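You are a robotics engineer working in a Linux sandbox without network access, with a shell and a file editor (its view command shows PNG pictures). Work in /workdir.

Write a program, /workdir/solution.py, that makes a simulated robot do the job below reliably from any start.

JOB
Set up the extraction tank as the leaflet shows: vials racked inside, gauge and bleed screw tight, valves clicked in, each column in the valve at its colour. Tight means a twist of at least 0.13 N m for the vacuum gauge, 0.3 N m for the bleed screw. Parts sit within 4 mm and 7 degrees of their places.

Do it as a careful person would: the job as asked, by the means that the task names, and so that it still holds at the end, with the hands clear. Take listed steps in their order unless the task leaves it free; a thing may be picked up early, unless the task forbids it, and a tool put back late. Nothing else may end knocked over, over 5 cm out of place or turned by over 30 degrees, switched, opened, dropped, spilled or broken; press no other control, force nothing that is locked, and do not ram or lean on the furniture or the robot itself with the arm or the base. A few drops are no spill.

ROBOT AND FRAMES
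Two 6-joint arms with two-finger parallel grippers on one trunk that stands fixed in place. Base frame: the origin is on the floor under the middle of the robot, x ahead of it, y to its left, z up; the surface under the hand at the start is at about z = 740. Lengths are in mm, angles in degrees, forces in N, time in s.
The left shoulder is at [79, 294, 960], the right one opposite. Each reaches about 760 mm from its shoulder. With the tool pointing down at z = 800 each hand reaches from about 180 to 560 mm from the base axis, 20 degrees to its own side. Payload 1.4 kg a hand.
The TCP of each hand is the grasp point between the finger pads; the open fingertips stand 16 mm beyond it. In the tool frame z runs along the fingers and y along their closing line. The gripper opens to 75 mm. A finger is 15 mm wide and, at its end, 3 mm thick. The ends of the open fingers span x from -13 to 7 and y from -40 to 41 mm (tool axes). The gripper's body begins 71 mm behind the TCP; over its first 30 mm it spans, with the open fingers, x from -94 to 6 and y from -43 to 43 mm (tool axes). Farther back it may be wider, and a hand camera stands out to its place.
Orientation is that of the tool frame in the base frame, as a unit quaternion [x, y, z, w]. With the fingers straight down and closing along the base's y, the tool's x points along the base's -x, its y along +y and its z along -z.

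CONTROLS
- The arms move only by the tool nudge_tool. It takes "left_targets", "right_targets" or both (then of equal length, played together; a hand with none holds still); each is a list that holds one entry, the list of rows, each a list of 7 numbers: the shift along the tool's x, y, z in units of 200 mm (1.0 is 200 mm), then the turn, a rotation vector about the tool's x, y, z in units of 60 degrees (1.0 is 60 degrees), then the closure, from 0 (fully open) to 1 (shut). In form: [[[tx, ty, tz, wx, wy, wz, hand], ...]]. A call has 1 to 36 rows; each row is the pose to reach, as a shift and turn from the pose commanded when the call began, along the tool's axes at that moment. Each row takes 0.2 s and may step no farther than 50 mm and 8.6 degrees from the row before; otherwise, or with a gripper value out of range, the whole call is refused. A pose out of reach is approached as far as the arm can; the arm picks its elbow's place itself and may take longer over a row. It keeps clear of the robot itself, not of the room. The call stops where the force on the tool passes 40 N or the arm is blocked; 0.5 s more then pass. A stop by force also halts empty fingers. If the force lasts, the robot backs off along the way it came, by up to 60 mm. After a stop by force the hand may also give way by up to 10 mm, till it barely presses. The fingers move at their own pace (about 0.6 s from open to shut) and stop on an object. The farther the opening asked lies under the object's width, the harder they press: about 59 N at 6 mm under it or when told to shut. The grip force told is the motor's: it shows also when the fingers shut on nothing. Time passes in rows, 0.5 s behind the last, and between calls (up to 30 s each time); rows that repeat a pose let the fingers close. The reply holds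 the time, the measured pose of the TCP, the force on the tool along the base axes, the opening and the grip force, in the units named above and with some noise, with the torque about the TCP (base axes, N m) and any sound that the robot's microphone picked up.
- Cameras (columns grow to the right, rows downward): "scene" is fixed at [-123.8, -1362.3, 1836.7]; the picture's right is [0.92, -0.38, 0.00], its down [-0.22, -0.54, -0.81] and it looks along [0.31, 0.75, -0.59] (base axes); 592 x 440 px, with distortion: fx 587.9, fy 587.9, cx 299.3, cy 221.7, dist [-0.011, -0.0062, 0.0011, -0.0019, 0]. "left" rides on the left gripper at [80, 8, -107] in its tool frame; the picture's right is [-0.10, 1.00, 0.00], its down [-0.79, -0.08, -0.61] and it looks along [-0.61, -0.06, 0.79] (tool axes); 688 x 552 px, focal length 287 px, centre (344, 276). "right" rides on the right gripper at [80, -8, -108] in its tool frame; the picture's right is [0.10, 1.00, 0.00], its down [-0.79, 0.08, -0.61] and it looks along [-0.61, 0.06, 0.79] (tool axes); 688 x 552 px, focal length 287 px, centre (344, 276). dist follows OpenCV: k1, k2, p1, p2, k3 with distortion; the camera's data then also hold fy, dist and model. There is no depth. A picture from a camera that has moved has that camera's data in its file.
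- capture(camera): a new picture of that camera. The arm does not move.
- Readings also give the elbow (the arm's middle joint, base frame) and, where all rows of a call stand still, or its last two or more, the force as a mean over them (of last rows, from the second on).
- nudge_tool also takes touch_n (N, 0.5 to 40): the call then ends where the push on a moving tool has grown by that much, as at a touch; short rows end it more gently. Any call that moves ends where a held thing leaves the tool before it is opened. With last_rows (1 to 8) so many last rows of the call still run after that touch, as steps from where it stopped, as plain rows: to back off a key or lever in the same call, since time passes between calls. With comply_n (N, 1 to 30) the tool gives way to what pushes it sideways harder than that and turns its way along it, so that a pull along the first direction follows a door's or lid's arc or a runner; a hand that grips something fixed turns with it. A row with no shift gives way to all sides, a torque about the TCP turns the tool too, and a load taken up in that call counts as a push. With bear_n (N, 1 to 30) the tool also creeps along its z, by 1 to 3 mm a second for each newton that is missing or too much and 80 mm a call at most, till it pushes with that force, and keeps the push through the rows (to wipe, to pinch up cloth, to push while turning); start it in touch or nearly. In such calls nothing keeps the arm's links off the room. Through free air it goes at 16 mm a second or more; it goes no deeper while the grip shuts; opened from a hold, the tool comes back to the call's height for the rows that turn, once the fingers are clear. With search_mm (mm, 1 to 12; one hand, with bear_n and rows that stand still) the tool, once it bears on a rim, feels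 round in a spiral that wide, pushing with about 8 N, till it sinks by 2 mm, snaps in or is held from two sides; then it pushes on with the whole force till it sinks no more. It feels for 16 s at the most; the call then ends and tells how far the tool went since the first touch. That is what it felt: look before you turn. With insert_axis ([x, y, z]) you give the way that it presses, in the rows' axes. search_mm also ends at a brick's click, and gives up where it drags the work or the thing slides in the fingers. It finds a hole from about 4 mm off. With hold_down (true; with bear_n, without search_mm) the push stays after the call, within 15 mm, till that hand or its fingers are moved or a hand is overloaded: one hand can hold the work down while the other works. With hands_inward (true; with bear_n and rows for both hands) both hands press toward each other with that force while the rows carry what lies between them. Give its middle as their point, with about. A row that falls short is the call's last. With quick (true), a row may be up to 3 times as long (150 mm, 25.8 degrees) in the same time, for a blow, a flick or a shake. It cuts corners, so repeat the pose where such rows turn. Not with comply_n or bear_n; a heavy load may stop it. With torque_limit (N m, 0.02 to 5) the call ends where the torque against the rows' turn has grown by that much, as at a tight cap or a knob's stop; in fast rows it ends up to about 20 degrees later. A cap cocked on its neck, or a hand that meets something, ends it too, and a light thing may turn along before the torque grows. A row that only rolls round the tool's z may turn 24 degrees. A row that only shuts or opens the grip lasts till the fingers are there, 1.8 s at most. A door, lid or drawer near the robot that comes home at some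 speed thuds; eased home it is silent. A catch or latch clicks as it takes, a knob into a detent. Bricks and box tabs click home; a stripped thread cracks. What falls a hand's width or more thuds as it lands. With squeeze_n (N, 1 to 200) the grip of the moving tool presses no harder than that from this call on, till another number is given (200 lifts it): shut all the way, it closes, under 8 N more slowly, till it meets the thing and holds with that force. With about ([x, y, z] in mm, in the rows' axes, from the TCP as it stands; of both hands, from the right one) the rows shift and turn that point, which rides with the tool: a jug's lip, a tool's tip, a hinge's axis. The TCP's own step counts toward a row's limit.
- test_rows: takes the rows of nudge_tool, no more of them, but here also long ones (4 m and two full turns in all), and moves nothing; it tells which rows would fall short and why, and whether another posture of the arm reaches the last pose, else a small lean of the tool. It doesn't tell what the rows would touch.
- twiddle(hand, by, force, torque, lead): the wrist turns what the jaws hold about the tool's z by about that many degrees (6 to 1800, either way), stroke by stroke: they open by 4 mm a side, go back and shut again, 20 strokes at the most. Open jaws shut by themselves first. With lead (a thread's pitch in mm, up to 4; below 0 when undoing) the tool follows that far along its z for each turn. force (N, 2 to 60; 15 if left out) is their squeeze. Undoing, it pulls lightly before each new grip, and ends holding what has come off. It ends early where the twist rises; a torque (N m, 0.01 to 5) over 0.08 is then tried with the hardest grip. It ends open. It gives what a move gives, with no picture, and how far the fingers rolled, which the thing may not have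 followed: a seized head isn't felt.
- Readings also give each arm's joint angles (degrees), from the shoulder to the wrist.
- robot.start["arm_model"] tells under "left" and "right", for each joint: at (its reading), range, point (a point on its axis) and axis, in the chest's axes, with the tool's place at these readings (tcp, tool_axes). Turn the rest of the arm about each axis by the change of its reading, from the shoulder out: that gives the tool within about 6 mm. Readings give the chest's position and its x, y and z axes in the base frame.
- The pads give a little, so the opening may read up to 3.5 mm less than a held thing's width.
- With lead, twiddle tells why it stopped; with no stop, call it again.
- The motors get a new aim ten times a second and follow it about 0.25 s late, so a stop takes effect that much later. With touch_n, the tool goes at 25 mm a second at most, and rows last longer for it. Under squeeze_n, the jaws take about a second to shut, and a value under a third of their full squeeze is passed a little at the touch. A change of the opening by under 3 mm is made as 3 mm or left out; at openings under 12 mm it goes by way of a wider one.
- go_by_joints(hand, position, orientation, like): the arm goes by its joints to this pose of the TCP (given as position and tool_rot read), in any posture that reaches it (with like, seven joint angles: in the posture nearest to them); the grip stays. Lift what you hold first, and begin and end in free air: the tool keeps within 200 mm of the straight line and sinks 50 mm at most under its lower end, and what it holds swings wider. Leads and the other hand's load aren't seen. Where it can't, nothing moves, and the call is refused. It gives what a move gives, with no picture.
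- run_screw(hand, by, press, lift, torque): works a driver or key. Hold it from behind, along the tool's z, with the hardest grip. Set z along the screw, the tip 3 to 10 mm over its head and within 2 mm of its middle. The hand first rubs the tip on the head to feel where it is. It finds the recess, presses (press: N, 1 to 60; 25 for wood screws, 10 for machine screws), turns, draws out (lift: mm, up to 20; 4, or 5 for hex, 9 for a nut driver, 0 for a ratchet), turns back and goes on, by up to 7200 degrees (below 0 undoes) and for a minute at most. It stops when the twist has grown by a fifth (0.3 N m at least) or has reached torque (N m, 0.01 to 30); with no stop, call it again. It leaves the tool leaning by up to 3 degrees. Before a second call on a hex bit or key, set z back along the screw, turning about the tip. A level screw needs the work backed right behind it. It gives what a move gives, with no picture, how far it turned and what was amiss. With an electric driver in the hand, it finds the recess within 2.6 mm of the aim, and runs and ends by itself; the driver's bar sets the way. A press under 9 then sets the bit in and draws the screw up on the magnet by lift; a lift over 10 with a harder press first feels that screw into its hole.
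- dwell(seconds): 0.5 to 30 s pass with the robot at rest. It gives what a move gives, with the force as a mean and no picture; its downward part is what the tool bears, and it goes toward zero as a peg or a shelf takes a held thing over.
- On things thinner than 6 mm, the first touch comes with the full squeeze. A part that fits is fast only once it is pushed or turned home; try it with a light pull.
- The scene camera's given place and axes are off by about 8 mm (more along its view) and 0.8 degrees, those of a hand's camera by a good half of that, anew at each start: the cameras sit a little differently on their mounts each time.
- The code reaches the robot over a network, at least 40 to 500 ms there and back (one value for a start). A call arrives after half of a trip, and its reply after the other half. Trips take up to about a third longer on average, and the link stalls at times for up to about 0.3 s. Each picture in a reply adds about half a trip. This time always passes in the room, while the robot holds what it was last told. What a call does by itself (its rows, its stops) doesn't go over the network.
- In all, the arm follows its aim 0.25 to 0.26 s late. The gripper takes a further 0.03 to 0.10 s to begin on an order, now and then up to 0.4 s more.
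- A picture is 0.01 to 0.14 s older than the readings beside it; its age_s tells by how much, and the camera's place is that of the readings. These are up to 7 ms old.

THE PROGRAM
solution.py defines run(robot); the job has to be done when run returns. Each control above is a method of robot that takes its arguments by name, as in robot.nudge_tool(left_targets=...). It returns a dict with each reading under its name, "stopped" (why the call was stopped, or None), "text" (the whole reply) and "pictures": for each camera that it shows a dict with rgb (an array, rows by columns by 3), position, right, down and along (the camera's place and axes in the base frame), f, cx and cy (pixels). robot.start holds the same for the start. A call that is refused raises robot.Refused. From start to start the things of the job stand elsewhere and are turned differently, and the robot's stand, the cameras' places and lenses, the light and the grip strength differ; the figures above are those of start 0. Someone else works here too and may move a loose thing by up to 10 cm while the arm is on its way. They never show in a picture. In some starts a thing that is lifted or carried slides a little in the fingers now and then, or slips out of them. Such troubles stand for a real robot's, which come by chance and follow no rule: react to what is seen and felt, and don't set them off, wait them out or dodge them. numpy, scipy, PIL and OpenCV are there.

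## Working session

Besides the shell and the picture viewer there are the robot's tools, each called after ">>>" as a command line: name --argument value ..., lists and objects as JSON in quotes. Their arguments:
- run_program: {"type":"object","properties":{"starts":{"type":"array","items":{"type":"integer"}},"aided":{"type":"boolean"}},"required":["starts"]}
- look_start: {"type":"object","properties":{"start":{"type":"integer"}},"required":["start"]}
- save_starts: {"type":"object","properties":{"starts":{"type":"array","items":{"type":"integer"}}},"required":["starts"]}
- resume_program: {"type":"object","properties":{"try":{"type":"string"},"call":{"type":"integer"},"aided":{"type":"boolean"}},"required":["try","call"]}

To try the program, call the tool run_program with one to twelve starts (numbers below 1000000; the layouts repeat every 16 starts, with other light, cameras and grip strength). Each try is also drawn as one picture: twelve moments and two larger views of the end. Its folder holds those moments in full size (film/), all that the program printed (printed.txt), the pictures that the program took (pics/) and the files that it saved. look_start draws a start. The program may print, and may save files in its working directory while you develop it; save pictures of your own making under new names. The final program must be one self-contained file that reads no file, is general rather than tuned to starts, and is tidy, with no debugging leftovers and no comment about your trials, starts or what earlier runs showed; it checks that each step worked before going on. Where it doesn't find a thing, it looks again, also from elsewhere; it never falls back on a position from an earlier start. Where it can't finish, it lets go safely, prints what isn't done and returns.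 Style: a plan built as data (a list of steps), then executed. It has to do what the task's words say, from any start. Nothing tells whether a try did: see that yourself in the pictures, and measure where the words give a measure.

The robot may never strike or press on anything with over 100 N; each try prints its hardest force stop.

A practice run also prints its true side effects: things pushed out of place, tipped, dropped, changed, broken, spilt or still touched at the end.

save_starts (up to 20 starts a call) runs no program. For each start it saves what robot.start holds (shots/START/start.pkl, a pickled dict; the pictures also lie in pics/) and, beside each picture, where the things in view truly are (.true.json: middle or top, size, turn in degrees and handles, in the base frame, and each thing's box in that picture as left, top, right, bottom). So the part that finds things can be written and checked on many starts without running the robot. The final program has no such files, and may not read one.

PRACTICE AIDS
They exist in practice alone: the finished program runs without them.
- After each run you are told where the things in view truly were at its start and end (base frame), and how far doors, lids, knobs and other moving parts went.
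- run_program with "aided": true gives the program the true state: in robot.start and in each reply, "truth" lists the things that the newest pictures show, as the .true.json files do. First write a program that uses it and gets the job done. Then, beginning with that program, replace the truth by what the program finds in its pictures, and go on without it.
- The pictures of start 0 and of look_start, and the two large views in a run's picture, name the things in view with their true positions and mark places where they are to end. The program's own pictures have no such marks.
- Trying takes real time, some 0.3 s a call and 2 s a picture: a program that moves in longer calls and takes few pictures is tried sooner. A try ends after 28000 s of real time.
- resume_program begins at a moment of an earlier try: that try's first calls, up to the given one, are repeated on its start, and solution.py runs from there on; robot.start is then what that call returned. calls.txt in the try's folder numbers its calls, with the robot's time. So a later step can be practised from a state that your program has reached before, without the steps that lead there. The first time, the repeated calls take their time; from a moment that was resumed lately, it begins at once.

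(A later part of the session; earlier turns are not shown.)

View /workdir/v/a.png

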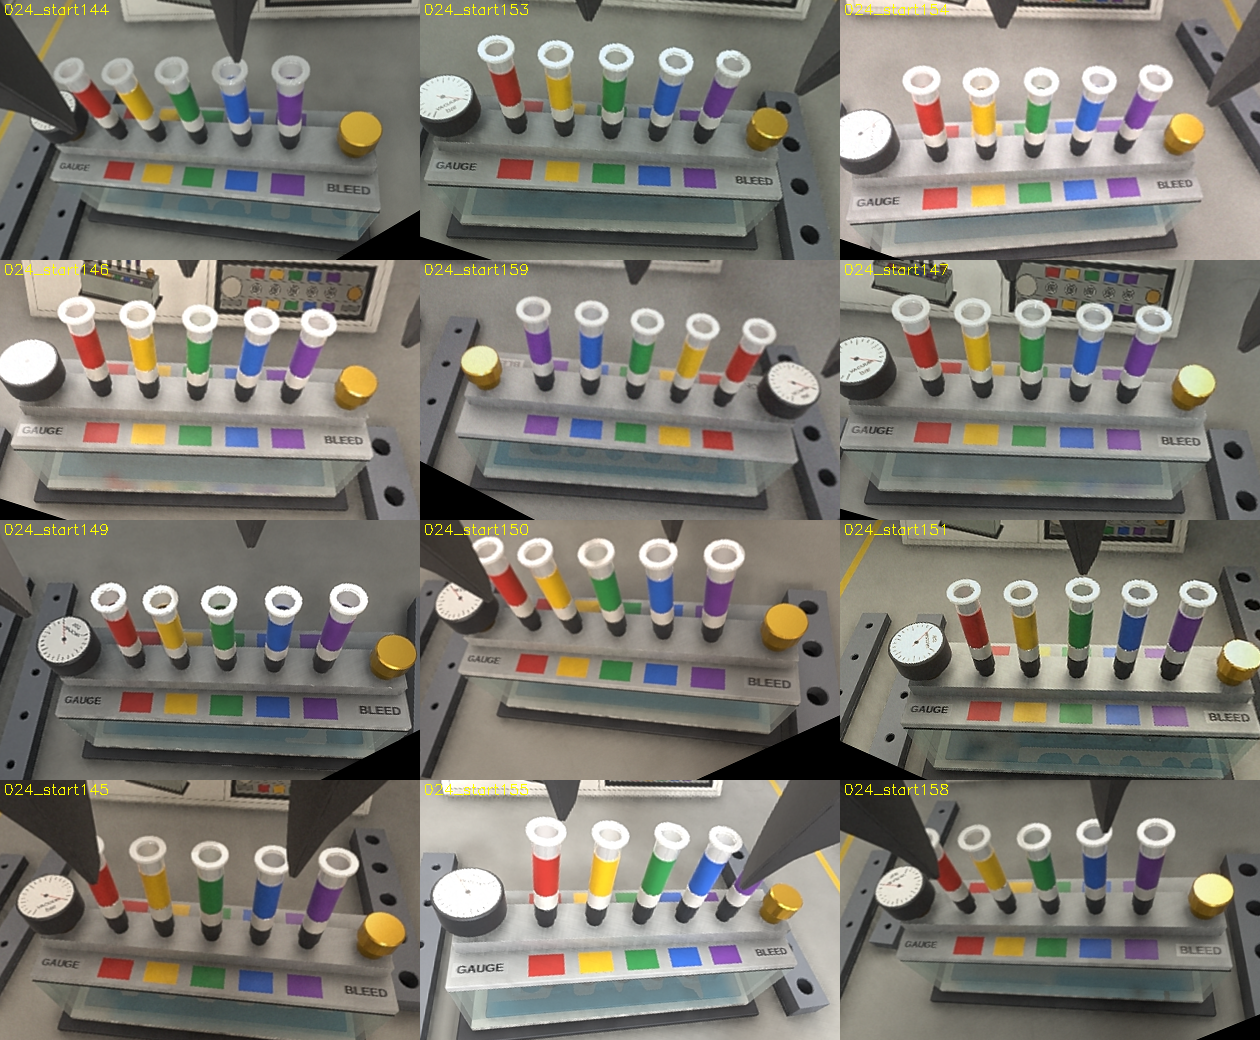

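```bash
cd /workdir; L(){ awk -v a=$2 -v b=$3 '$1>=a && $1<=b' runs/024_start$1/log.txt | cut -c1-190; }; L 153 60 175; echo; L 146 60 135
```

```text
  60   135   look r 
  73   156   look l 
  74   156   look r 
  74   156  drawn [595.2 -29.4 741.1] -> [471.6 -35.3 741.6] goal [470.  -34.4 740. ] yaw 90.1
  74   156 STEP the rack in the tank
  74   156  plan rack [291.9 -53.6 774. ] axis [0. 0. 1.] right a-12 w28 [ 0.  0. 48.] cost 7.1   0.1s
  77   166   look r 
  79   169   straddle (292 -56 793 y90 p12) err [-0.6  0.5  0.4] open 42
  80   170   grasp 27.5/28.0
  81   172      <nudge_tool> stopped in row 5 (right hand): the held thing left the tool; the commanded pose is now the measured one stopped in row 5 (right hand): the held thing left the to
  81   172 PRINT Trying again, since the rack has slipped out.
  82   173   ABANDON rack
  85   177   relocate rack
  97   204   found rack [288.8 -57.1 774.4]
  97   204   RELOCATED rack [293.6 -51.  810.2] -> [288.8 -57.1 774.4] axis [0. 0. 1.]  None
  97   204  plan rack [288.8 -57.1 774.4] axis [0. 0. 1.] NO PLAN  0.0s
  97   204  plan rack [288.8 -57.1 774.4] axis [0. 0. 1.] NO PLAN TIGHT 0.0s
  97   204  plan vial [ 318.3 -221.5  778.1] axis [0. 0. 1.] right a-45 w15 [ 4.6  0.  60.8] cost 9.1 STOP [ 484.8 -285.7  747.4] None  2.2s
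 100   214   look r tra0.44 via0.59
 102   217   straddle (323 -229 811 y-60 p-45) err [-1.5 -0.  -0.3] open 29
 103   218   grasp 16.3/14.8
 105   220   look r tra0.39 via0.91 via0.57 shift [ 4.7 -0.4 -4.9] 1.8deg
 106   228   carry (424 -285 777 y0 p46) open 16.3 [-1.8  0.  23.1] lean 0.2
 108   230    lower [-0.   1.7  5.2] -> [5.8 2.7 4.4] F [-1.6 -0.8  3.7]
 112   234   look r 
 112   234  put vial [7.6 2.8 2.5] lean 1.9
 112   234  plan rack [288.2 -57.  774. ] axis [ 0. -0.  1.] NO PLAN  0.0s
 112   234  plan rack [288.2 -57.  774. ] axis [ 0. -0.  1.] NO PLAN TIGHT 0.0s
 112   234  plan vial [ 363.4 -226.4  778. ] axis [-0. -0.  1.] right a15 w15 [ 0.  0. 59.] cost 2.0 STOP [ 318.2 -221.8  745.6] tray  0.5s
 114   239   look r tra0.51
 116   241   straddle (362 -223 810 y15 p15) err [-0.   0.6  0.4] open 29
 117   243   grasp 16.3/14.8
 119   245   look r tra0.46 via0.94 shift [-0.5 -0.3 -0.6] 0.4deg
 121   247   look r via0.84 shift [ 0.2 -0.1 -0.7] 0.3deg
 121   247   carry (314 -221 842 y15 p14) open 16.3 [ 0.5  0.5 34.3] lean 0.5
 124   251    lower [ 0.6  0.  23. ] -> [0.5 0.5 4.4] F [ 0.1  0.8 -0.1]
 125   252    lower [0.5 0.5 4.4] -> [0.5 0.5 0.9] F [-0.3 -1.3  6.6]
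 125   252    sink [0.5 0.5 4.4] -> [0.5 0.5 0.9] F [-0.3 -1.3  6.6]
 125   252   entered [0.5 0.5 0.9] lean 0.5 
 129   256   look r tra0.51
 129   256  put vial [0.8 0.2 1.1] lean 1.2
 129   256  plan rack [287.7 -55.9 773.4] axis [ 0. -0.  1.] NO PLAN  0.0s
 129   256  plan rack [287.7 -55.9 773.4] axis [ 0. -0.  1.] NO PLAN TIGHT 0.0s
 129   256  plan valve [350.6 118.5 746.2] axis [ 0.9 -0.4 -0. ] left a105 w14 [-4.9  0.  26.3] cost 5.2 STOP [327.7 122.3 747.2] None  3.2s
 132   267   look l str0.55
 134   270   straddle (357 115 757 y-22 p14) err [-1.5  0.1 -1. ] open 28
 135   271   grasp 12.9/14.4
 137   273   look l str0.47 val0.87 shift [ 1.   0.1 -0.5] 0.9deg
 138   275   carry (352 121 780 y-0 p14) open 12.9 [ 0.9 -0.5 23.3] lean 0.2
 140   277    lower [0.2 0.5 5.9] -> [ 0.6  0.3 -0.5] F [-0.3 -0.3  5.5]
 144   281   look l 
 144   281  put valve [0.6 0.2 1.1] lean 1.6
 144   281 PRINT Trouble with the rack in the tank: no hand can bring the rack to its place.
 144   281  plan rack [286.3 -56.5 774. ] axis [ 0. -0.  1.] right a12 w28 [ 0.  0. 48.] cost 7.1   0.1s
 147   292   look r 
 149   295   straddle (287 -59 793 y-270 p12) err [0.3 0.3 0.2] open 42
 150   296   grasp 27.5/28.0
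 152   298   look r rac0.83 shift [-0.5  0.4  0.1] 0.5deg
 154   302   look r rac0.94 shift [ 1.  -0.4 -1.4] 0.9deg
 154   302   carry (472 -35 905 y90 p12) open 27.5 [ 3.   1.  96.4] lean 0.8
 157   306    lower [-0.4 -0.9 83.1] -> [-0.5 -0.9 63.4] F [ 2.2  1.5 -1.7]
 158   306   look r rac0.78 shift [-1.5  0.1  2. ] 1.2deg
 162   311    lower [-0.6  0.6  6.5] -> [ 0.2  1.1 -0.4] F [ 1.6 -0.2  3.4]
 162   311    sink [-0.4  0.7 62.2] -> [ 0.2  1.1 -0.4] F [ 1.6 -0.2  3.4]
 162   311   entered [ 0.2  1.1 -0.4] lean 0.5 
 166   316   look r val0.47
 166   316  put rack [0.3 0.8 0. ] lean 0.2
 166   316 STEP drawing the tank nearer
 166   316  plan lid [369.7 -39.9 759.3] axis [0. 0. 1.] left a0 w30 [ 2.  0. 25.] cost 0.4   0.0s
 169   330   look l 
 171   334   straddle (369 -40 772 y-90 p0) err [0.9 0.3 0.4] open 44
 172   335   grasp 29.9/30.2
 174   336   look l lid0.93 rac0.53 shift [0.1 0.  0.6] 0.3deg
 175   338   carry (300 -39 793 y-90 p-0) open 29.9 [-0.3  0.9 21.5] lean 0.2

  60   150   look l 
  62   155   look r 
  75   174   look l 
  76   174   look r 
  76   174  drawn [475.6 -16.9 741.3] -> [414.7 -18.4 741.1] goal [414.4 -16.9 740. ] yaw -89.7
  76   174 STEP the rack in the tank
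  76   174  plan rack [235.8 -11.8 773.6] axis [0. 0. 1.] left a12 w28 [ 0.  0. 48.] cost 6.2   0.2s
  79   184   look l tan0.15
  81   187   straddle (235 -9 793 y-89 p12) err [-0.   0.9  1.2] open 42
  82   188   grasp 27.7/28.0
  84   190   look l tan0.13 rac0.67 shift [ 0.1 -0.5 -0.3] 0.4deg
  86   194   look l tan0.49 rac0.81 shift [ 1.1  0.5 -1.2] 0.4deg
  86   194   carry (418 -16 908 y-90 p13) open 27.7 [  4.9  -1.7 100.8] lean 1.4
  90   201    lower [-1.1  0.6 82.1] -> [-0.3 -0.2 78.4] F [ 0.  -2.3  8.7]
  91   201   look l tan0.34 rac0.71 shift [-0.7 -0.   1.1] 0.2deg
  92   203     push 5 [-1.9 -0.6 77.5] F [-2.   0.3  5.6] lean 0.5
  93   204   NOT ENTERED [-1.3 -1.2 79.7] lean 0.8 
  95   205   look l tan0.17 rac0.64 shift [-0.4  0.1  0.4] 0.3deg
  95   205   relocate tank
 101   214   not shown tank [414.6 -18.3 787.5] [0.41, 0.21, 0.18]
 101   214   not shown tank [414.6 -18.3 787.5] [0.41, 0.21, 0.18]
 108   235   found tank [477.8 -59.6 787.7]
 108   235   RELOCATED tank [414.7 -18.3 787.5] -> [477.8 -59.6 787.7] axis [0. 0. 1.]  None
 108   235 PRINT Trying again, since there is no room for the hand at the rack.
 111   237   look l rac0.70 shift [ 0.5 -0.1  0.1] 0.5deg
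 112   245   carry (234 -8 815 y-89 p14) open 27.7 [-1.8 -0.  22.8] lean 0.3
 114   248    lower [ 0.6 -1.1  6. ] -> [ 0.7 -1.   1.1] F [-0.7 -0.6  3.7]
 118   252   look l tan0.55
 118   252  plan rack [235.8 -14.  773.2] axis [0. 0. 1.] right a-12 w28 [ 0.  0. 48.] cost 7.4   0.1s
 121   262   look r tan0.55
 123   266   straddle (235 -16 793 y-268 p11) err [-0.9  1.1  1. ] open 42
 124   267   grasp 27.7/28.0
 126   268   look r tan0.53 rac0.68 shift [-0.9  0.9 -0.8] 1.4deg
 128   273   look r rac0.81 shift [-0.1 -0.6  0.3] 0.7deg
 128   273   carry (481 -57 905 y-268 p12) open 27.7 [ 4.4  3.  96.9] lean 1.6
 131   277    lower [-0.3 -0.7 85.4] -> [ 0.3 -1.9 75.6] F [3.  4.3 7.9]
 132   277   look r rac0.86 shift [ 4.  -1.6 -4.1] 2.6deg
 133   279     push 5 [ 0.7 -6.3 80.2] F [1.9 2.4 7. ] lean 2.9
 134   280   NOT ENTERED [ 1.3 -6.  81.2] lean 2.9 
```

```bash
cd /workdir; sed -n 1,400p src/f_eyes.py
```

```text
# ---------------------------------------------------------------- looking

PARTS = {"lid": 1, "rack": 1, "tank": 1, "strip": 2, "tray": 1, "vial": 5, "gauge": 1, "screw": 1, "valve": 5,
         **dict.fromkeys(COLOURS, 1)}
SIGHT = np.array([-0.34, 0.0, 0.94])              # a line of sight that passes under the fingers, in the tool frame

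EVERYWHERE = [[-np.inf] * 2, [np.inf] * 2]
SWINGS = [0, -8, 8, -16, 16, -24, 24]             # degrees by which a long thing may have swung between the pads

# Looks for the left hand, mirrored for the right: where to (the later ones from the lid), yaw, pitch and height of the hand.
FIRST_LOOKS = [((450, 50), -22, 8, 230), ((350, 60), -55, 0, 230), ((520, 40), -20, 25, 230), ((430, -60), -45, 10, 230),
               ((430, 200), 0, 10, 230)]
ROUND_LOOKS = [((-60, 265), 0, 10, 165), ((105, 255), -15, 20, 160), ((20, 160), -60, 20, 165), ((-60, 290), 35, 15, 170),
               ((20, 70), -5, 30, 180)]
EXTRA_LOOKS = [((150, 170), -10, 30, 160), ((-150, 170), -70, 5, 160), ((0, 230), -100, 10, 160), ((60, 340), 20, 25, 180),
               ((-110, 330), 70, 10, 170), ((-130, 0), -30, 5, 160), ((130, 0), -35, 35, 170)]


class Eyes:
    """Takes pictures and keeps the belief in step with them."""

    def __init__(self, body, belief, arms):
        self.body, self.belief, self.arms = body, belief, arms
        self.parts = {kind: [belief.add(kind) for _ in range(count)] for kind, count in PARTS.items()}
        self.random = np.random.default_rng(0)

    def snap(self, hand):
        picture = self.body.robot.capture(camera=hand.name)["pictures"][hand.name]
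        return View(self.belief, hand, picture, self.body.readings())

    def vantage(self, hand, target, yaw, pitch, height):
        """A posture from which a point is well in view: the asked one, or else one in easier reach or one farther off."""
        R = tool((0, 0, 0), yaw, pitch)[:3, :3]
        place, sight = target - R @ hand.camera.local[:3, 3], R @ SIGHT
        place += sight * (BENCH + height - place[2]) / sight[2]
        easy = hand.chain.points[0] + 300 * unit((target - hand.chain.points[0]) * [1, 1, 0])
        easy = np.array([max(easy[0], 300), easy[1], 950])
        room = Room(self.belief, hand)
        for spot in (*np.linspace(place, easy, 25), *np.linspace(place, place - 150 * sight, 11)[1:]):
            q = hand.solve(frame(spot, R))
            if q is not None and hand.leeway(q) > 3 and room.passage(q, FULL_OPENING) > 15:
                return q
        return None

    def views_of(self, hand, looks, origin=(0, 0, 0)):
        """Pictures from a list of looks that is given for the left hand."""
        for (x, y), yaw, pitch, height in looks:
            self.arms.park(self.belief.other(hand))
            target = np.array([origin[0] + x, origin[1] + hand.side * y, max(origin[2], BENCH + 10)])
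            q = self.vantage(hand, target, hand.side * yaw, pitch, height)
            if q is not None:
                self.arms.travel(hand, q, None if hand.held else FULL_OPENING)
                yield self.snap(hand)

    def absorb(self, view, doubt=None, moving=True):
        """Fits all known things that a picture shows; gives the share of each one's edges that is there."""
        belief, camera, shares = self.belief, view.hand.camera, {}
        belief.advance(view.readings)
        for thing in sorted(belief.known(), key=lambda thing: -thing.shape.radius):
            if norm(thing.middle() - camera.pose()[:3, 3]) > (600 if thing.big else 420):
                continue
            wide = belief.doubt(thing, camera) + spread(1.5, 0.4 if thing.big else 2) if doubt is None else doubt
            fit = Fit(view, thing, thing.pose(), wide, belief.scene(thing))
            if thing is view.hand.held and (fit.support < 0.75 or belief.surprise(fit) > 20):
                fit = self.fit_slid(view, fit)
            if fit.amount > (25 if thing.big else 8):
                behind_glass = thing.root().kind == "tank" and thing.kind in ("rack", "vial")
                shares[thing] = fit.support + 0.15 * behind_glass
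                if fit.support > 0.55:
                    jolted = belief.surprise(fit) > 30
                    if moving and thing.parent is None:
                        belief.loosen(thing, resting_doubt(thing, 2 if jolted else 0.1, 0.3), thing.middle())
                    elif moving and jolted and fit.support > 0.65:
                        belief.loosen(thing, seated_doubt(thing, 1.5), thing.middle())
                    if belief.surprise(fit) < 40:
                        belief.update(fit)
        return shares

    def fit_slid(self, view, fit):
        """Tries whether a held thing has slid or swung in the fingers; gives the fit to go by."""
        belief, thing, cov = self.belief, fit.thing, self.belief.cov.copy()
        pads, closing = view.hand.pose()[:3, 3], view.hand.pose()[:3, 1]
        surprising = fit.support > 0.72 and belief.surprise(fit) > 20
        belief.loosen(thing, spread([5, 1, 5], [4, 4, 2]) if thing.big else grip_doubt(5, 12), pads)
        doubt = fit.doubt + belief.doubt(thing, view.hand.camera)
        swings = SWINGS if thing.big else [0] if fit.support > 0.6 else 2 * np.array(SWINGS[:5])
        swung = [twisted(thing.pose(), np.r_[0, 0, 0, np.radians(angle) * closing], pads) for angle in swings]
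        slid = max((Fit(view, thing, T, doubt, belief.scene(thing)) for T in swung), key=lambda fit: fit.support)
        # A slide along the line of sight hardly shows, so it takes more proof.
        unseen = abs(slid.moved[:3] @ unit(thing.middle() - fit.eye[:3, 3])) * (not thing.big)
        if surprising or slid.support > max(0.7 - 0.1 * thing.big, fit.support + 0.1 + 0.015 * unseen):
            belief.loosen(thing, grip_doubt(0, 12 * thing.big), pads)
            return max(fit, slid, key=lambda fit: fit.support)
        belief.cov = cov
        return fit

    def check_ends(self, view, thing):
        """From afar a valve, a column or the screw looks much the same end for end; tries which way round it is."""
        belief, (_, margin, least), flip = self.belief, ENDS[thing.kind], end_for_end(thing.kind)
        doubt = belief.doubt(thing, view.hand.camera) + spread(1.5, 3)
        same, flipped = (Fit(view, thing, thing.pose() @ T, doubt, belief.scene(thing)) for T in (np.eye(4), flip))
        surplus = flipped.support - same.support - margin
        if surplus > 0 and flipped.support > 0.72 - 0.4 * surplus and min(same.amount, flipped.amount) > least:
            thing.local = thing.local @ flip
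            belief.reset(thing, 0.0)
            belief.loosen(thing, spread(1.5, 3), thing.middle())

    def slide_of(self, views, thing, mover, axis, slides):
        """How far some pictures show a thing to have slid with a mover; it is tried at several slides along an axis."""
        belief, start, along, rated = self.belief, mover.local, np.r_[axis, 0, 0, 0], [(0.45, 0.0)]
        scatter = spread(1.5, 0.4 + 2 * axis[2]) + 5.5 ** 2 * np.outer(along, along)
        for slide in slides:
            mover.local, fits = shifted(start, slide * axis), []
            for view in views:
                belief.advance(view.readings)
                fits.append(Fit(view, thing, thing.pose(), belief.doubt(thing, view.hand.camera) + scatter, belief.scene(thing)))
            amounts, supports, moves = np.array([(fit.amount, fit.support, fit.moved @ along) for fit in fits]).T
            if amounts.sum() > (25 if thing.big else 12) and supports.any():
                rated.append((np.average(supports, weights=amounts) - 0.07 * (slide != 0),
                              slide + np.average(moves, weights=amounts * supports)))
        mover.local = start
        return max(rated)[1]

    def has_come_along(self, hand, host):
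        """Whether a host has been drawn up by the thing that was to be lifted out of it."""
        return self.slide_of([self.snap(hand)], host, host, UP, range(0, 60, 12)) > 6

    def slide(self, views, thing):
        """A long thing pushed along its length looks much the same, and so does a vial at any height in its hole.

        Gives what has moved in such a way and by how much, or None."""
        if thing.big:
            axis = unit(thing.pose()[:3, 0] * [1, 1, 0])
            slide = self.slide_of(views, thing, thing.root(), axis, SLOTS)
            return (thing.root(), slide * axis) if abs(slide) > 8 else None
        if thing.kind == "vial" and thing.parent is not None:
            bottom = 5 - thing.local[2, 3]
            slide = max(bottom, self.slide_of(views, thing, thing, UP, [mm for mm in range(-36, 48, 12) if mm > bottom - 8]))
            return (thing, slide * UP) if abs(slide) > (5 if len(views) > 1 else 11) else None
        return None

    def look(self, hand, wanted=None):
        if hand.held:
            self.belief.loosen(hand.held, grip_doubt(0.6, 1.2), hand.pose()[:3, 3])
        view = self.snap(hand)
        if wanted is not None and self.slide([view], wanted):
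            return {wanted: 0.0}
        for thing in self.belief.known():
            loose = thing.parent is None and is_reversible(thing.kind, thing.pose()) if thing.kind in COLOURS else not thing.fast
            if thing.kind in ENDS and loose and norm(thing.middle() - view.eye()[:3, 3]) < 230:
                self.check_ends(view, thing)
        shares = self.absorb(view)
        for thing, share in shares.items():
            thing.misses = thing.misses + 1 if share < (0.55 if isinstance(thing.parent, Hand) else 0.3) else 0
        return shares

    def side_look(self, hand, place):
        """Has the other hand look from the side at what a hand holds over a place."""
        belief, seer, foot = self.belief, self.belief.other(hand), hand.held.pose()[:3, 3]
        points, own = np.array([place + 2 * UP, foot + 3 * UP, hand.held.middle()]), unit(foot - hand.camera.pose()[:3, 3])
        scene, options = belief.scene(hand.held), []
        for yaw, pitch in product(range(-110, 31, 20), (20, 42)):
            q = self.vantage(seer, foot, seer.side * yaw, pitch, foot[2] - BENCH + 125 - pitch)
            if q is not None:
                eye = seer.forward(q)[0] @ seer.camera.local
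                rays, way = unit(points - eye[:3, 3]), norm(foot - eye[:3, 3])
                hidden = cast(scene + [(seer.shape, seer.forward(q)[0])], eye[:3, 3], rays)[0] < way - 25
                if not hidden[1] and (rays @ eye[:3, 2] > 0.8).all():
                    options.append((norm(cross(own, rays[1])) * norm(rays[1, :2]) / way / (1 + hidden.sum()), q))
        if options:
            self.arms.travel(seer, max(options, key=lambda option: option[0])[1], FULL_OPENING)
            belief.loosen(hand.held, grip_doubt(0.8, 1.5), hand.pose()[:3, 3])
            self.look(seer)
            self.arms.park(seer)

    def nearest_hand(self, place):
        """The hand on the side of a place, unless that one is holding something."""
        hand = self.belief.hands["left" if place[1] > 0 else "right"]
        return self.belief.other(hand) if hand.held else hand

    def circle(self, hand, thing, place=None):
        """Pictures of a thing, or of a place on it, from the three sides with the nearest and most open view."""
        place, options, views = thing.middle() if place is None else place, [], []
        self.arms.park(self.belief.other(hand))
        points, scene = apply(thing.pose(), thing.shape.extremes), [] if thing.big else self.belief.scene(thing, hand)
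        points = (points + thing.middle()) / 2
        for yaw in (0, -55, 55, -100, 100, -145, 145):
            q = self.vantage(hand, place, heading(place - hand.chain.points[0]) + yaw, 15 if yaw else 10, place[2] - BENCH + 140)
            if q is not None:
                eye = hand.forward(q)[0] @ hand.camera.local
                way, askance = norm(place - eye[:3, 3]), np.degrees(np.arccos(unit(place - eye[:3, 3]) @ eye[:3, 2]))
                hidden = np.mean(cast(scene, eye[:3, 3], unit(points - eye[:3, 3]))[0] < np.linalg.norm(points - eye[:3, 3], axis=1) - 3)
                options.append((way / 100 + 2 * hidden + max(0, askance - 25) / 8 + abs(yaw) / 200, yaw, q))
        for _, _, q in sorted(sorted(options, key=lambda option: option[0])[:3], key=lambda option: option[1]):
            self.arms.travel(hand, q, None if hand.held else FULL_OPENING)
            views.append(self.snap(hand))
        return views

    def sights(self, views, **options):
        """Takes in some pictures; gives for each the shares of the things that it shows."""
        sights = [self.absorb(view, **options) for view in views]
        self.arms.sync()
        return sights

    def review(self, wanted):
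        """Looks for any loose thing that the last pictures have failed to show, and for a wanted one if it is lost."""
        for thing in self.belief.known():
            if thing.misses > 1 and thing.parent is None and thing is not wanted:
                self.relocate(thing, far=False)
        if wanted.local is None:
            self.comb(wanted, self.belief.hands["right"])
        elif wanted.root().lost:
            self.relocate(wanted.root())

    def relocate(self, thing, hand=None, far=True):
        """Looks for a thing that may not be where it is believed to be: first close by, then all over the bench."""
        belief, last = self.belief, thing.middle()
        hand, thing.misses = hand or self.nearest_hand(last), 0
        views, doubted = self.circle(hand, thing), not thing.lost
        if doubted and (slide := self.slide(views, thing)):
            mover, shift = slide
            belief.put(mover, shifted(mover.pose(), shift), resting_doubt(mover, 4) if mover.big else seated_doubt(mover, 2), mover.parent)
        sights = self.sights(views)
        if doubted and not is_shown(thing, sights) and thing.parent is not None:
            if is_shown(thing.root(), sights) or is_shown(thing.parent, sights):
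                belief.loosen(thing, seated_doubt(thing, 4), last)
            else:
                self.relocate(thing.root(), hand)
                views = self.circle(hand, thing)
            sights = self.sights(views)
        if thing.lost or not is_shown(thing, sights):
            belief.lose(thing)
            before = thing.local
            found = self.seek(thing, views, within(last[:2] + [[-130], [130]])) and self.bears_out(thing, views)
            if far and not found:
                self.comb(thing, hand)
            elif not found:
                thing.local = before
                thing.lost = not (thing.big and doubted)
        self.arms.sync()

    def comb(self, thing, hand):
        """Looks for a lost thing all over the job's part of the bench."""
        belief, views, phantoms = self.belief, [], []
        origin = np.r_[self.random.uniform(-40, 40, 2) + [belief.area[:, 0].mean(), self.parts["lid"][0].middle()[1]], 0]
        for (looks, farther), seer in product(((ROUND_LOOKS, 0), (EXTRA_LOOKS, 50)), (hand, belief.other(hand))):
            for view in self.views_of(seer, looks, origin):
                self.absorb(view)
                views = views[-9:] + [view]
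            box = belief.area + [[0, -130 - farther], [60 + farther, 130 + farther]]
            box[0, 0] = belief.edge + 8 - 2 * farther
            for _ in range(2):
                if not self.seek(thing, views, within(box, phantoms)):
                    break
                phantoms.append(thing.middle()[:2])
                if self.bears_out(thing, views):
                    return
        self.arms.sync()
        raise Trouble("the %s is nowhere to be seen" % thing.name)

    def bears_out(self, thing, views):
        """Whether close pictures, which are added to some others, show a thing that was found in those; if not, it is lost again."""
        belief = self.belief
        self.sights(views, moving=False)
        hand, close, sights = self.nearest_hand(thing.middle()), [], []
        for seer in (hand, belief.other(hand)):
            if seer is hand or not seer.held and is_shown(thing, sights, 0.38) and not is_shown(thing, sights):
                close += self.circle(seer, thing)
                sights += self.sights(close[len(sights):])
        views += close
        if not is_shown(thing, sights):
            belief.lose(thing)
            self.seek(thing, close, within(thing.middle()[:2] + [[-30], [30]]))
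            if not is_shown(thing, self.sights(close, moving=False), 0.68):
                belief.lose(thing)
                return False
        if belief.area is not None:
            belief.area = np.sort(np.vstack([belief.area, thing.middle()[:2]]), 0)[[0, -1]]
        return True

    def seek(self, thing, views, zone):
        """Looks in some pictures for a lost thing: by what it carries, in its seat, on the bench and on top of other things."""
        belief, seat = self.belief, thing.goal
        load = [other for other in belief.things if other.big and other.parent is thing]
        if load:
            top = max(load, key=lambda other: other.local[2, 3])
            for seen in Search(belief, views, Relief([], top.pose()[2, 3] - BENCH)).find({top.kind: 1}, zone, True):
                T = min((seen.local @ frame(R=spin(angle)) for angle in (0, 180)), key=lambda T: gap(T, top.pose())[1])
                T = T @ inverse(top.local)
                belief.put(thing, frame([*T[:2, 3], BENCH], spin(heading(T[:3, 0]))), spread([4, 4, 0.3], [0.15, 0.15, 1.5]))
            return not thing.lost
        if seat and seat.host and not seat.host.root().lost:
            search, mouth = Search(belief, views), seat_frame(seat)[2, 3] + seat.depth
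            seen, support = max((search.verify(thing.kind, shifted(seat_frame(seat), height * UP), mouth - BENCH)
                                 for height in (0, seat.slack - 2)), key=lambda pair: pair[1])
            if support > 0.55 - 0.12 * thing.big and is_in(seen, seat._replace(slack=seat.slack + 5)):
                belief.put(thing, seen.local, seated_doubt(thing, 2), seat.host)
                thing.sunk_to = mouth
                return True
        thing.fast = False
        return not self.find([thing], views, zone, (None, Relief(belief.known())))

    def find(self, things, views, zone, reliefs=(None,)):
        """Looks in some pictures for things that are lost; gives those that stay so."""
        for thorough, relief in product((False, True), reliefs):
            kinds = [thing.kind for thing in things]
            wanted = {kind: kinds.count(kind) for kind in kinds}
            for seen in Search(self.belief, views, relief).find(wanted, zone, thorough) if kinds else ():
                thing = min((thing for thing in things if thing.kind == seen.kind),
                            key=lambda thing: 0 if thing.local is None else norm(thing.middle() - seen.middle()))
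                self.belief.put(thing, seen.local, resting_doubt(seen, 4))
                thing.sunk_to = seen.sunk_to
                things = [thing for thing in things if thing.lost]
        return things

    def register(self, hand):
        """Finds the lid with one hand's camera, and from it the gross errors of that arm."""
        belief, lid = self.belief, self.parts["lid"][0]
        for view in self.views_of(hand, FIRST_LOOKS):
            self.fit_fingers(view)
            known, lid.lost = not lid.lost, True
            found = Search(belief, [view]).candidates("lid", 2, within_reach)
            lid.lost = not known
            belief.advance(view.readings)
            for score, T, _ in found[:1]:
                along = np.r_[unit(T[:3, 3] - view.eye()[:3, 3]), 0, 0, 0]
                fit = Fit(view, lid, T, spread(3, 3.5) + 15 ** 2 * np.outer(along, along), belief.scene(lid))
                if fit.support > (0.55 if score > 0.26 else 0.78) and fit.amount > 60:
                    if not known:
                        belief.put(lid, T, spread([30, 30, 0.3], [0.15, 0.15, 10]))
                    belief.update(fit)
                    return view
        raise Trouble("the lid is nowhere to be seen")

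    def fit_fingers(self, view):
        hand = view.hand
        self.belief.advance(view.readings)
        fit = FingerFit(view, hand, hand.pose(), self.belief.doubt(hand, hand.camera), [])
        if fit.support > 0.7:
            self.belief.update(fit)

    def replay(self, views):
        """Estimates everything anew from the same pictures, now that more is known to be in them."""
        belief = self.belief
        belief.forget_arms()
        for thing in belief.known():
            belief.put(thing, thing.local, resting_doubt(thing, 8))
        for hand in belief.hands.values():
            for view in [view for view in views if view.hand is hand][:2]:
                self.fit_fingers(view)
        return self.sights(views, doubt=spread(2.5, 1), moving=False)

    def survey(self):
        """Finds all parts, and the errors of the arms."""
        belief, lid, views, phantoms = self.belief, self.parts["lid"][0], [], []
        hands = sorted(belief.hands.values(), key=lambda hand: hand.side)
        for looks in (ROUND_LOOKS, EXTRA_LOOKS, []):
            for hand in hands:
                if looks is ROUND_LOOKS:
                    views.append(self.register(hand))
                for view in self.views_of(hand, looks, lid.middle()):
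                    views.append(view)
                    self.absorb(view, moving=False)
            for big in (True, True, False):
                if wanted := [thing for thing in belief.things if thing.lost and thing.big == big]:
                    box = extent(thing for thing in belief.known() if thing.big) + [[-150, -200], [40, 200]]
                    self.find(wanted, views, within(EVERYWHERE if big else box, phantoms))
                    sights = self.replay(views)
                    doubtful = [thing for thing in wanted if not thing.lost and not is_shown(thing, sights, 0.7)]
                    if not big:
                        belief.area = area_of([thing for thing in belief.known() if thing not in doubtful])
                    for thing in doubtful:
                        if not self.bears_out(thing, views):
                            phantoms.append(thing.middle()[:2])
                            belief.forget(thing)
            if not any(thing.lost for thing in belief.things):
                break
        belief.edge = self.front_edge(views)
        belief.area[0, 0] = max(belief.area[0, 0], belief.edge)

    def front_edge(self, views):
        """The x of the bench's edge, a line before the parts that all pictures show at the same place; else that of the parts."""
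        (front, right), (_, left) = self.belief.area
        x, y = np.meshgrid(np.arange(front - 110, front + 25), np.arange(right, left, 3), indexing="ij")
        hits = seen = 0
        for view in views:
            pixels, local = view.project(view.eye(), np.dstack([x, y, 0 * x + BENCH]))
            covered = cv2.dilate(np.isfinite(self.belief.rendering(view)[0]).astype(np.float32), np.ones((3, 3)))
            bare = view.inside(pixels) & (local[..., 2] > 30) & (sample(covered, (pixels + 0.5) / COARSE - 0.5) < 0.5)
            bare = cv2.erode(bare.astype(np.float32), np.ones((9, 9)))
            tones = cv2.GaussianBlur(np.log(sample(view.image, pixels) + 0.05), (0, 0), 3, sigmaY=1.5)
            steps = np.linalg.norm(np.gradient(tones, axis=0), axis=2)
            peaks = steps >= np.maximum(cv2.dilate(steps, np.ones((15, 1))), 0.008)
            hits, seen = hits + bare * cv2.dilate(peaks.astype(np.float32), np.ones((5, 1))), seen + bare
        lines = [(0.5, front)]
        for slope in np.linspace(-0.04, 0.04, 17):
            rows = np.clip(np.round(x - x[0] + slope * (y - y.mean())).astype(int), 0, len(x) - 1)
            shares = np.take_along_axis(hits, rows, 0).sum(1) / (np.take_along_axis(seen, rows, 0).sum(1) + 60)
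            lines.append((shares.max(), x[shares.argmax(), 0] + 200 * abs(slope)))
```

```bash
cd /workdir; for f in runs/0{13,14,15,18,21,23,24}_*/log.txt; do awk -v f=$f '/STEP/{s=$0; sub(/.*STEP/,"",s)} /RELOCATED (tank|lid|rack|tray|strip)/{print substr(f,6,12), s, "|", substr($0,22,75)}' $f; done | cut -c1-150; cat dev/show.py | head -30
```

```text
013_start16/  the rack in the tank | D tank [ 470.5 -124.7  787.9] -> [ 527.8 -145.7  787.7] axis [0. 0. 1.]  No
014_start41/  drawing the tank within reach | D rack [308.2 -54.2 774.1] -> [330.9 -34.3 774.4] axis [ 0. -0.  1.]  None
015_start38/  the rack in the tank | D rack [ 297.  -154.7  773.9] -> [ 288.9 -126.6  774.2] axis [ 0. -0.  1.] 
015_start39/  drawing the tank within reach | D strip [323.4 194.6 747.1] -> [467.4 195.9 747. ] axis [-0. -0.  1.]  None
015_start43/  drawing the tank within reach | D strip [463.6  65.7 748. ] -> [466.   72.6 747.8] axis [ 0. -0.  1.]  None
015_start45/  the rack in the tank | D rack [ 221.6 -184.5  774. ] -> [ 223.5 -154.5  774. ] axis [0. 0. 1.]  No
015_start50/  column 1 in its valve | D strip [299.1 162.8 747.2] -> [294.8 163.1 747.2] axis [0. 0. 1.]  None
018_start65/  valve 5 clicked in | D strip [496.3 -20.4 747.2] -> [493.9  -2.1 747.6] axis [0. 0. 1.]  None
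018_start66/  valve 4 clicked in | D strip [301.5 171.8 747.9] -> [298.9 162.5 747.8] axis [0. 0. 1.]  None
018_start74/  the rack in the tank | D tank [473.4 -86.1 787.5] -> [ 503.2 -161.2  787.9] axis [-0.  0.  1.]  No
018_start79/  drawing the tank within reach | D rack [360.1 -69.  774.3] -> [ 346.2 -125.9  774.6] axis [0. 0. 1.]  None
018_start87/  valve 4 clicked in | D lid [423.5 -57.5 850.5] -> [411.6 -56.9 854.1] axis [0.1 0.  1. ]  tank
021_start106  drawing the tank within reach | D tank [607.4 -84.8 787.6] -> [ 572.3 -133.6  787.6] axis [-0.  0.  1.]  No
021_start55/  drawing the tank within reach | D rack [ 322.2 -113.6  774.4] -> [ 363.  -155.3  774.7] axis [-0.  0.  1.] 
021_start59/  drawing the tank within reach | D rack [ 351.5 -108.1  774.2] -> [ 374.9 -156.9  774.7] axis [-0.  0.  1.] 
023_start80/  drawing the tank within reach | D tank [ 583.  -127.5  787.5] -> [ 489.2 -118.7  788. ] axis [-0.  0.  1.] 
024_start144  drawing the tank within reach | D tank [ 594.2 -129.2  787.9] -> [593.4 -76.1 787.9] axis [0. 0. 1.]  None
024_start146  the rack in the tank | D tank [414.7 -18.3 787.5] -> [477.8 -59.6 787.7] axis [0. 0. 1.]  None
024_start146  the rack in the tank | D tank [478.7 -60.2 787.9] -> [476.8 -25.8 787.9] axis [-0.  0.  1.]  None
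024_start153  the rack in the tank | D rack [293.6 -51.  810.2] -> [288.8 -57.1 774.4] axis [0. 0. 1.]  None
024_start154  drawing the tank within reach | D rack [ 310.1 -117.1  774.2] -> [ 313.  -168.4  774.4] axis [0. 0. 1.]  No
"""show.py run call[,call..] [scale] [crop radius] [kind]: pictures of a run with the belief drawn in"""
from rep import *
def picture(run,call,s=1.,r=None,kind=None,wire=True,cache={}):
    if run not in cache: cache[run]=load_calls(run)[1],pickle.load(open(f'runs/{run}/looks.pkl','rb'))
    calls,L=cache[run]; k=max(i for i in range(min(call,len(calls))) if calls[i][0]=='capture'); p=list(full(calls[k][2])['pictures'].values())[0]
    im=np.ascontiguousarray(cv2.resize(p['rgb'][...,::-1],None,fx=s,fy=s,interpolation=cv2.INTER_CUBIC)); c=np.array([344,276]); at=np.array([344,150])
    for l in [l for l in L if l['call']==k+1]:
        eye=l['eye']; best=1e9
        for kd,T,sh in l['things']:
            P=(apply(T,SHAPES[kd].edges(apply(inverse(T),eye[:3,3]),3 if s<3 else 1.5)[0])-eye[:3,3])@eye[:3,:3]; P=P[P[:,2]>30]
            px=c-.5+p['f']*P[:,:2]/P[:,2:]
            if kd==kind and len(P) and P[:,2].mean()<best: best=P[:,2].mean(); at=px.mean(0)
            for q in px[(np.abs(px-c)<400).all(1)] if wire else (): cv2.circle(im,tuple(np.round(((q+.5)*s-.5)*16).astype(int)),int(7*s**.5),(0,255,0) if sh is None or sh>.55 else (0,0,255),-1,cv2.LINE_AA,4)
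    if r: x,y=int(np.clip(at[0],r,688-r)*s),int(np.clip(at[1],r,552-r)*s); r=int(r*s); im=im[y-r:y+r,x-r:x+r]
    im=np.ascontiguousarray(im[::-1,::-1]); cv2.putText(im,'%s %d'%(run[-7:],k+1),(4,14),0,.45,(0,255,255),1); return im
if __name__=='__main__':
    a=sys.argv[1:]; s=float(a[2]) if len(a)>2 else .7; r=int(a[3]) if len(a)>3 else None
    ims=[picture(a[0],int(c.rstrip('n')),s,r,a[4] if len(a)>4 else None,c[-1]!='n') for c in a[1].split(',')]
    sheet(ims,max(1,min(len(ims),1500//ims[0].shape[1])),'v/a.png')
```

```bash
cd /workdir; grep -A14 "RELOCATED tank" runs/018_start74/log.txt | cut -c1-160; echo; grep -A6 "RELOCATED tank" runs/013_start16/log.txt | cut -c1-160; export OPENBLAS_NUM_THREADS=1; python dev/show.py 024_start146 103,105,107,118,128,211 .7
```

```text
 131   359   RELOCATED tank [473.4 -86.1 787.5] -> [ 503.2 -161.2  787.9] axis [-0.  0.  1.]  None
 133   365   look r rac0.82 shift [ 0.1  0.  -0.4] 0.1deg
 133   365   carry (502 -162 897 y-91 p14) open 27.6 [-1.6 -2.2 89.1] lean 0.9
 138   374    lower [ 0.1  1.  83.8] -> [-1.8  0.2 61.6] F [ 0.  -0.4 -0.7]
 139   374   look r rac0.62 shift [-1.1 -0.   1.3] 0.9deg
 143   381    lower [-1.7 -1.5  6.1] -> [-1.8 -1.5  0.9] F [0.9 0.6 3.5]
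 143   381    sink [-1.2 -1.1 61.2] -> [-1.8 -1.5  0.9] F [0.9 0.6 3.5]
 143   381   entered [-1.8 -1.5  0.9] lean 0.1 
 147   386   look r 
 147   386  put rack [-1.5 -0.9 -0.2] lean 0.3
 147   386 STEP drawing the tank nearer
 147   386  plan lid [ 370.8 -130.8  759.1] axis [0. 0. 1.] right a0 w30 [-2.  0. 25.] cost 0.5   0.0s
 151   402   look r 
 153   406   straddle (370 -129 772 y-270 p-0) err [1.  0.8 0.6] open 44
 154   407   grasp 29.7/30.2 52N

 121   259   RELOCATED tank [ 470.5 -124.7  787.9] -> [ 527.8 -145.7  787.7] axis [0. 0. 1.]  None
 123   265   look r rac0.94 shift [ 0.3  0.  -0.3] 0.2deg
 123   265   carry (528 -148 906 y88 p13) open 27.4 [ 0.4 -1.9 97.3] lean 0.4
 126   270    lower [ 0.8  3.6 81.1] -> [ 1.4  4.  77.2] F [4.8 1.5 2.8]
 127   272     push 5 [ 0.2  3.8 76.3] F [ 2.4 -0.8  2.7] lean 1.4
 128   273   NOT ENTERED [ 0.2  4.  77.1] lean 1.9 
 130   274   look r rac0.93 shift [-0.2  0.   0.1] 0.2deg
```

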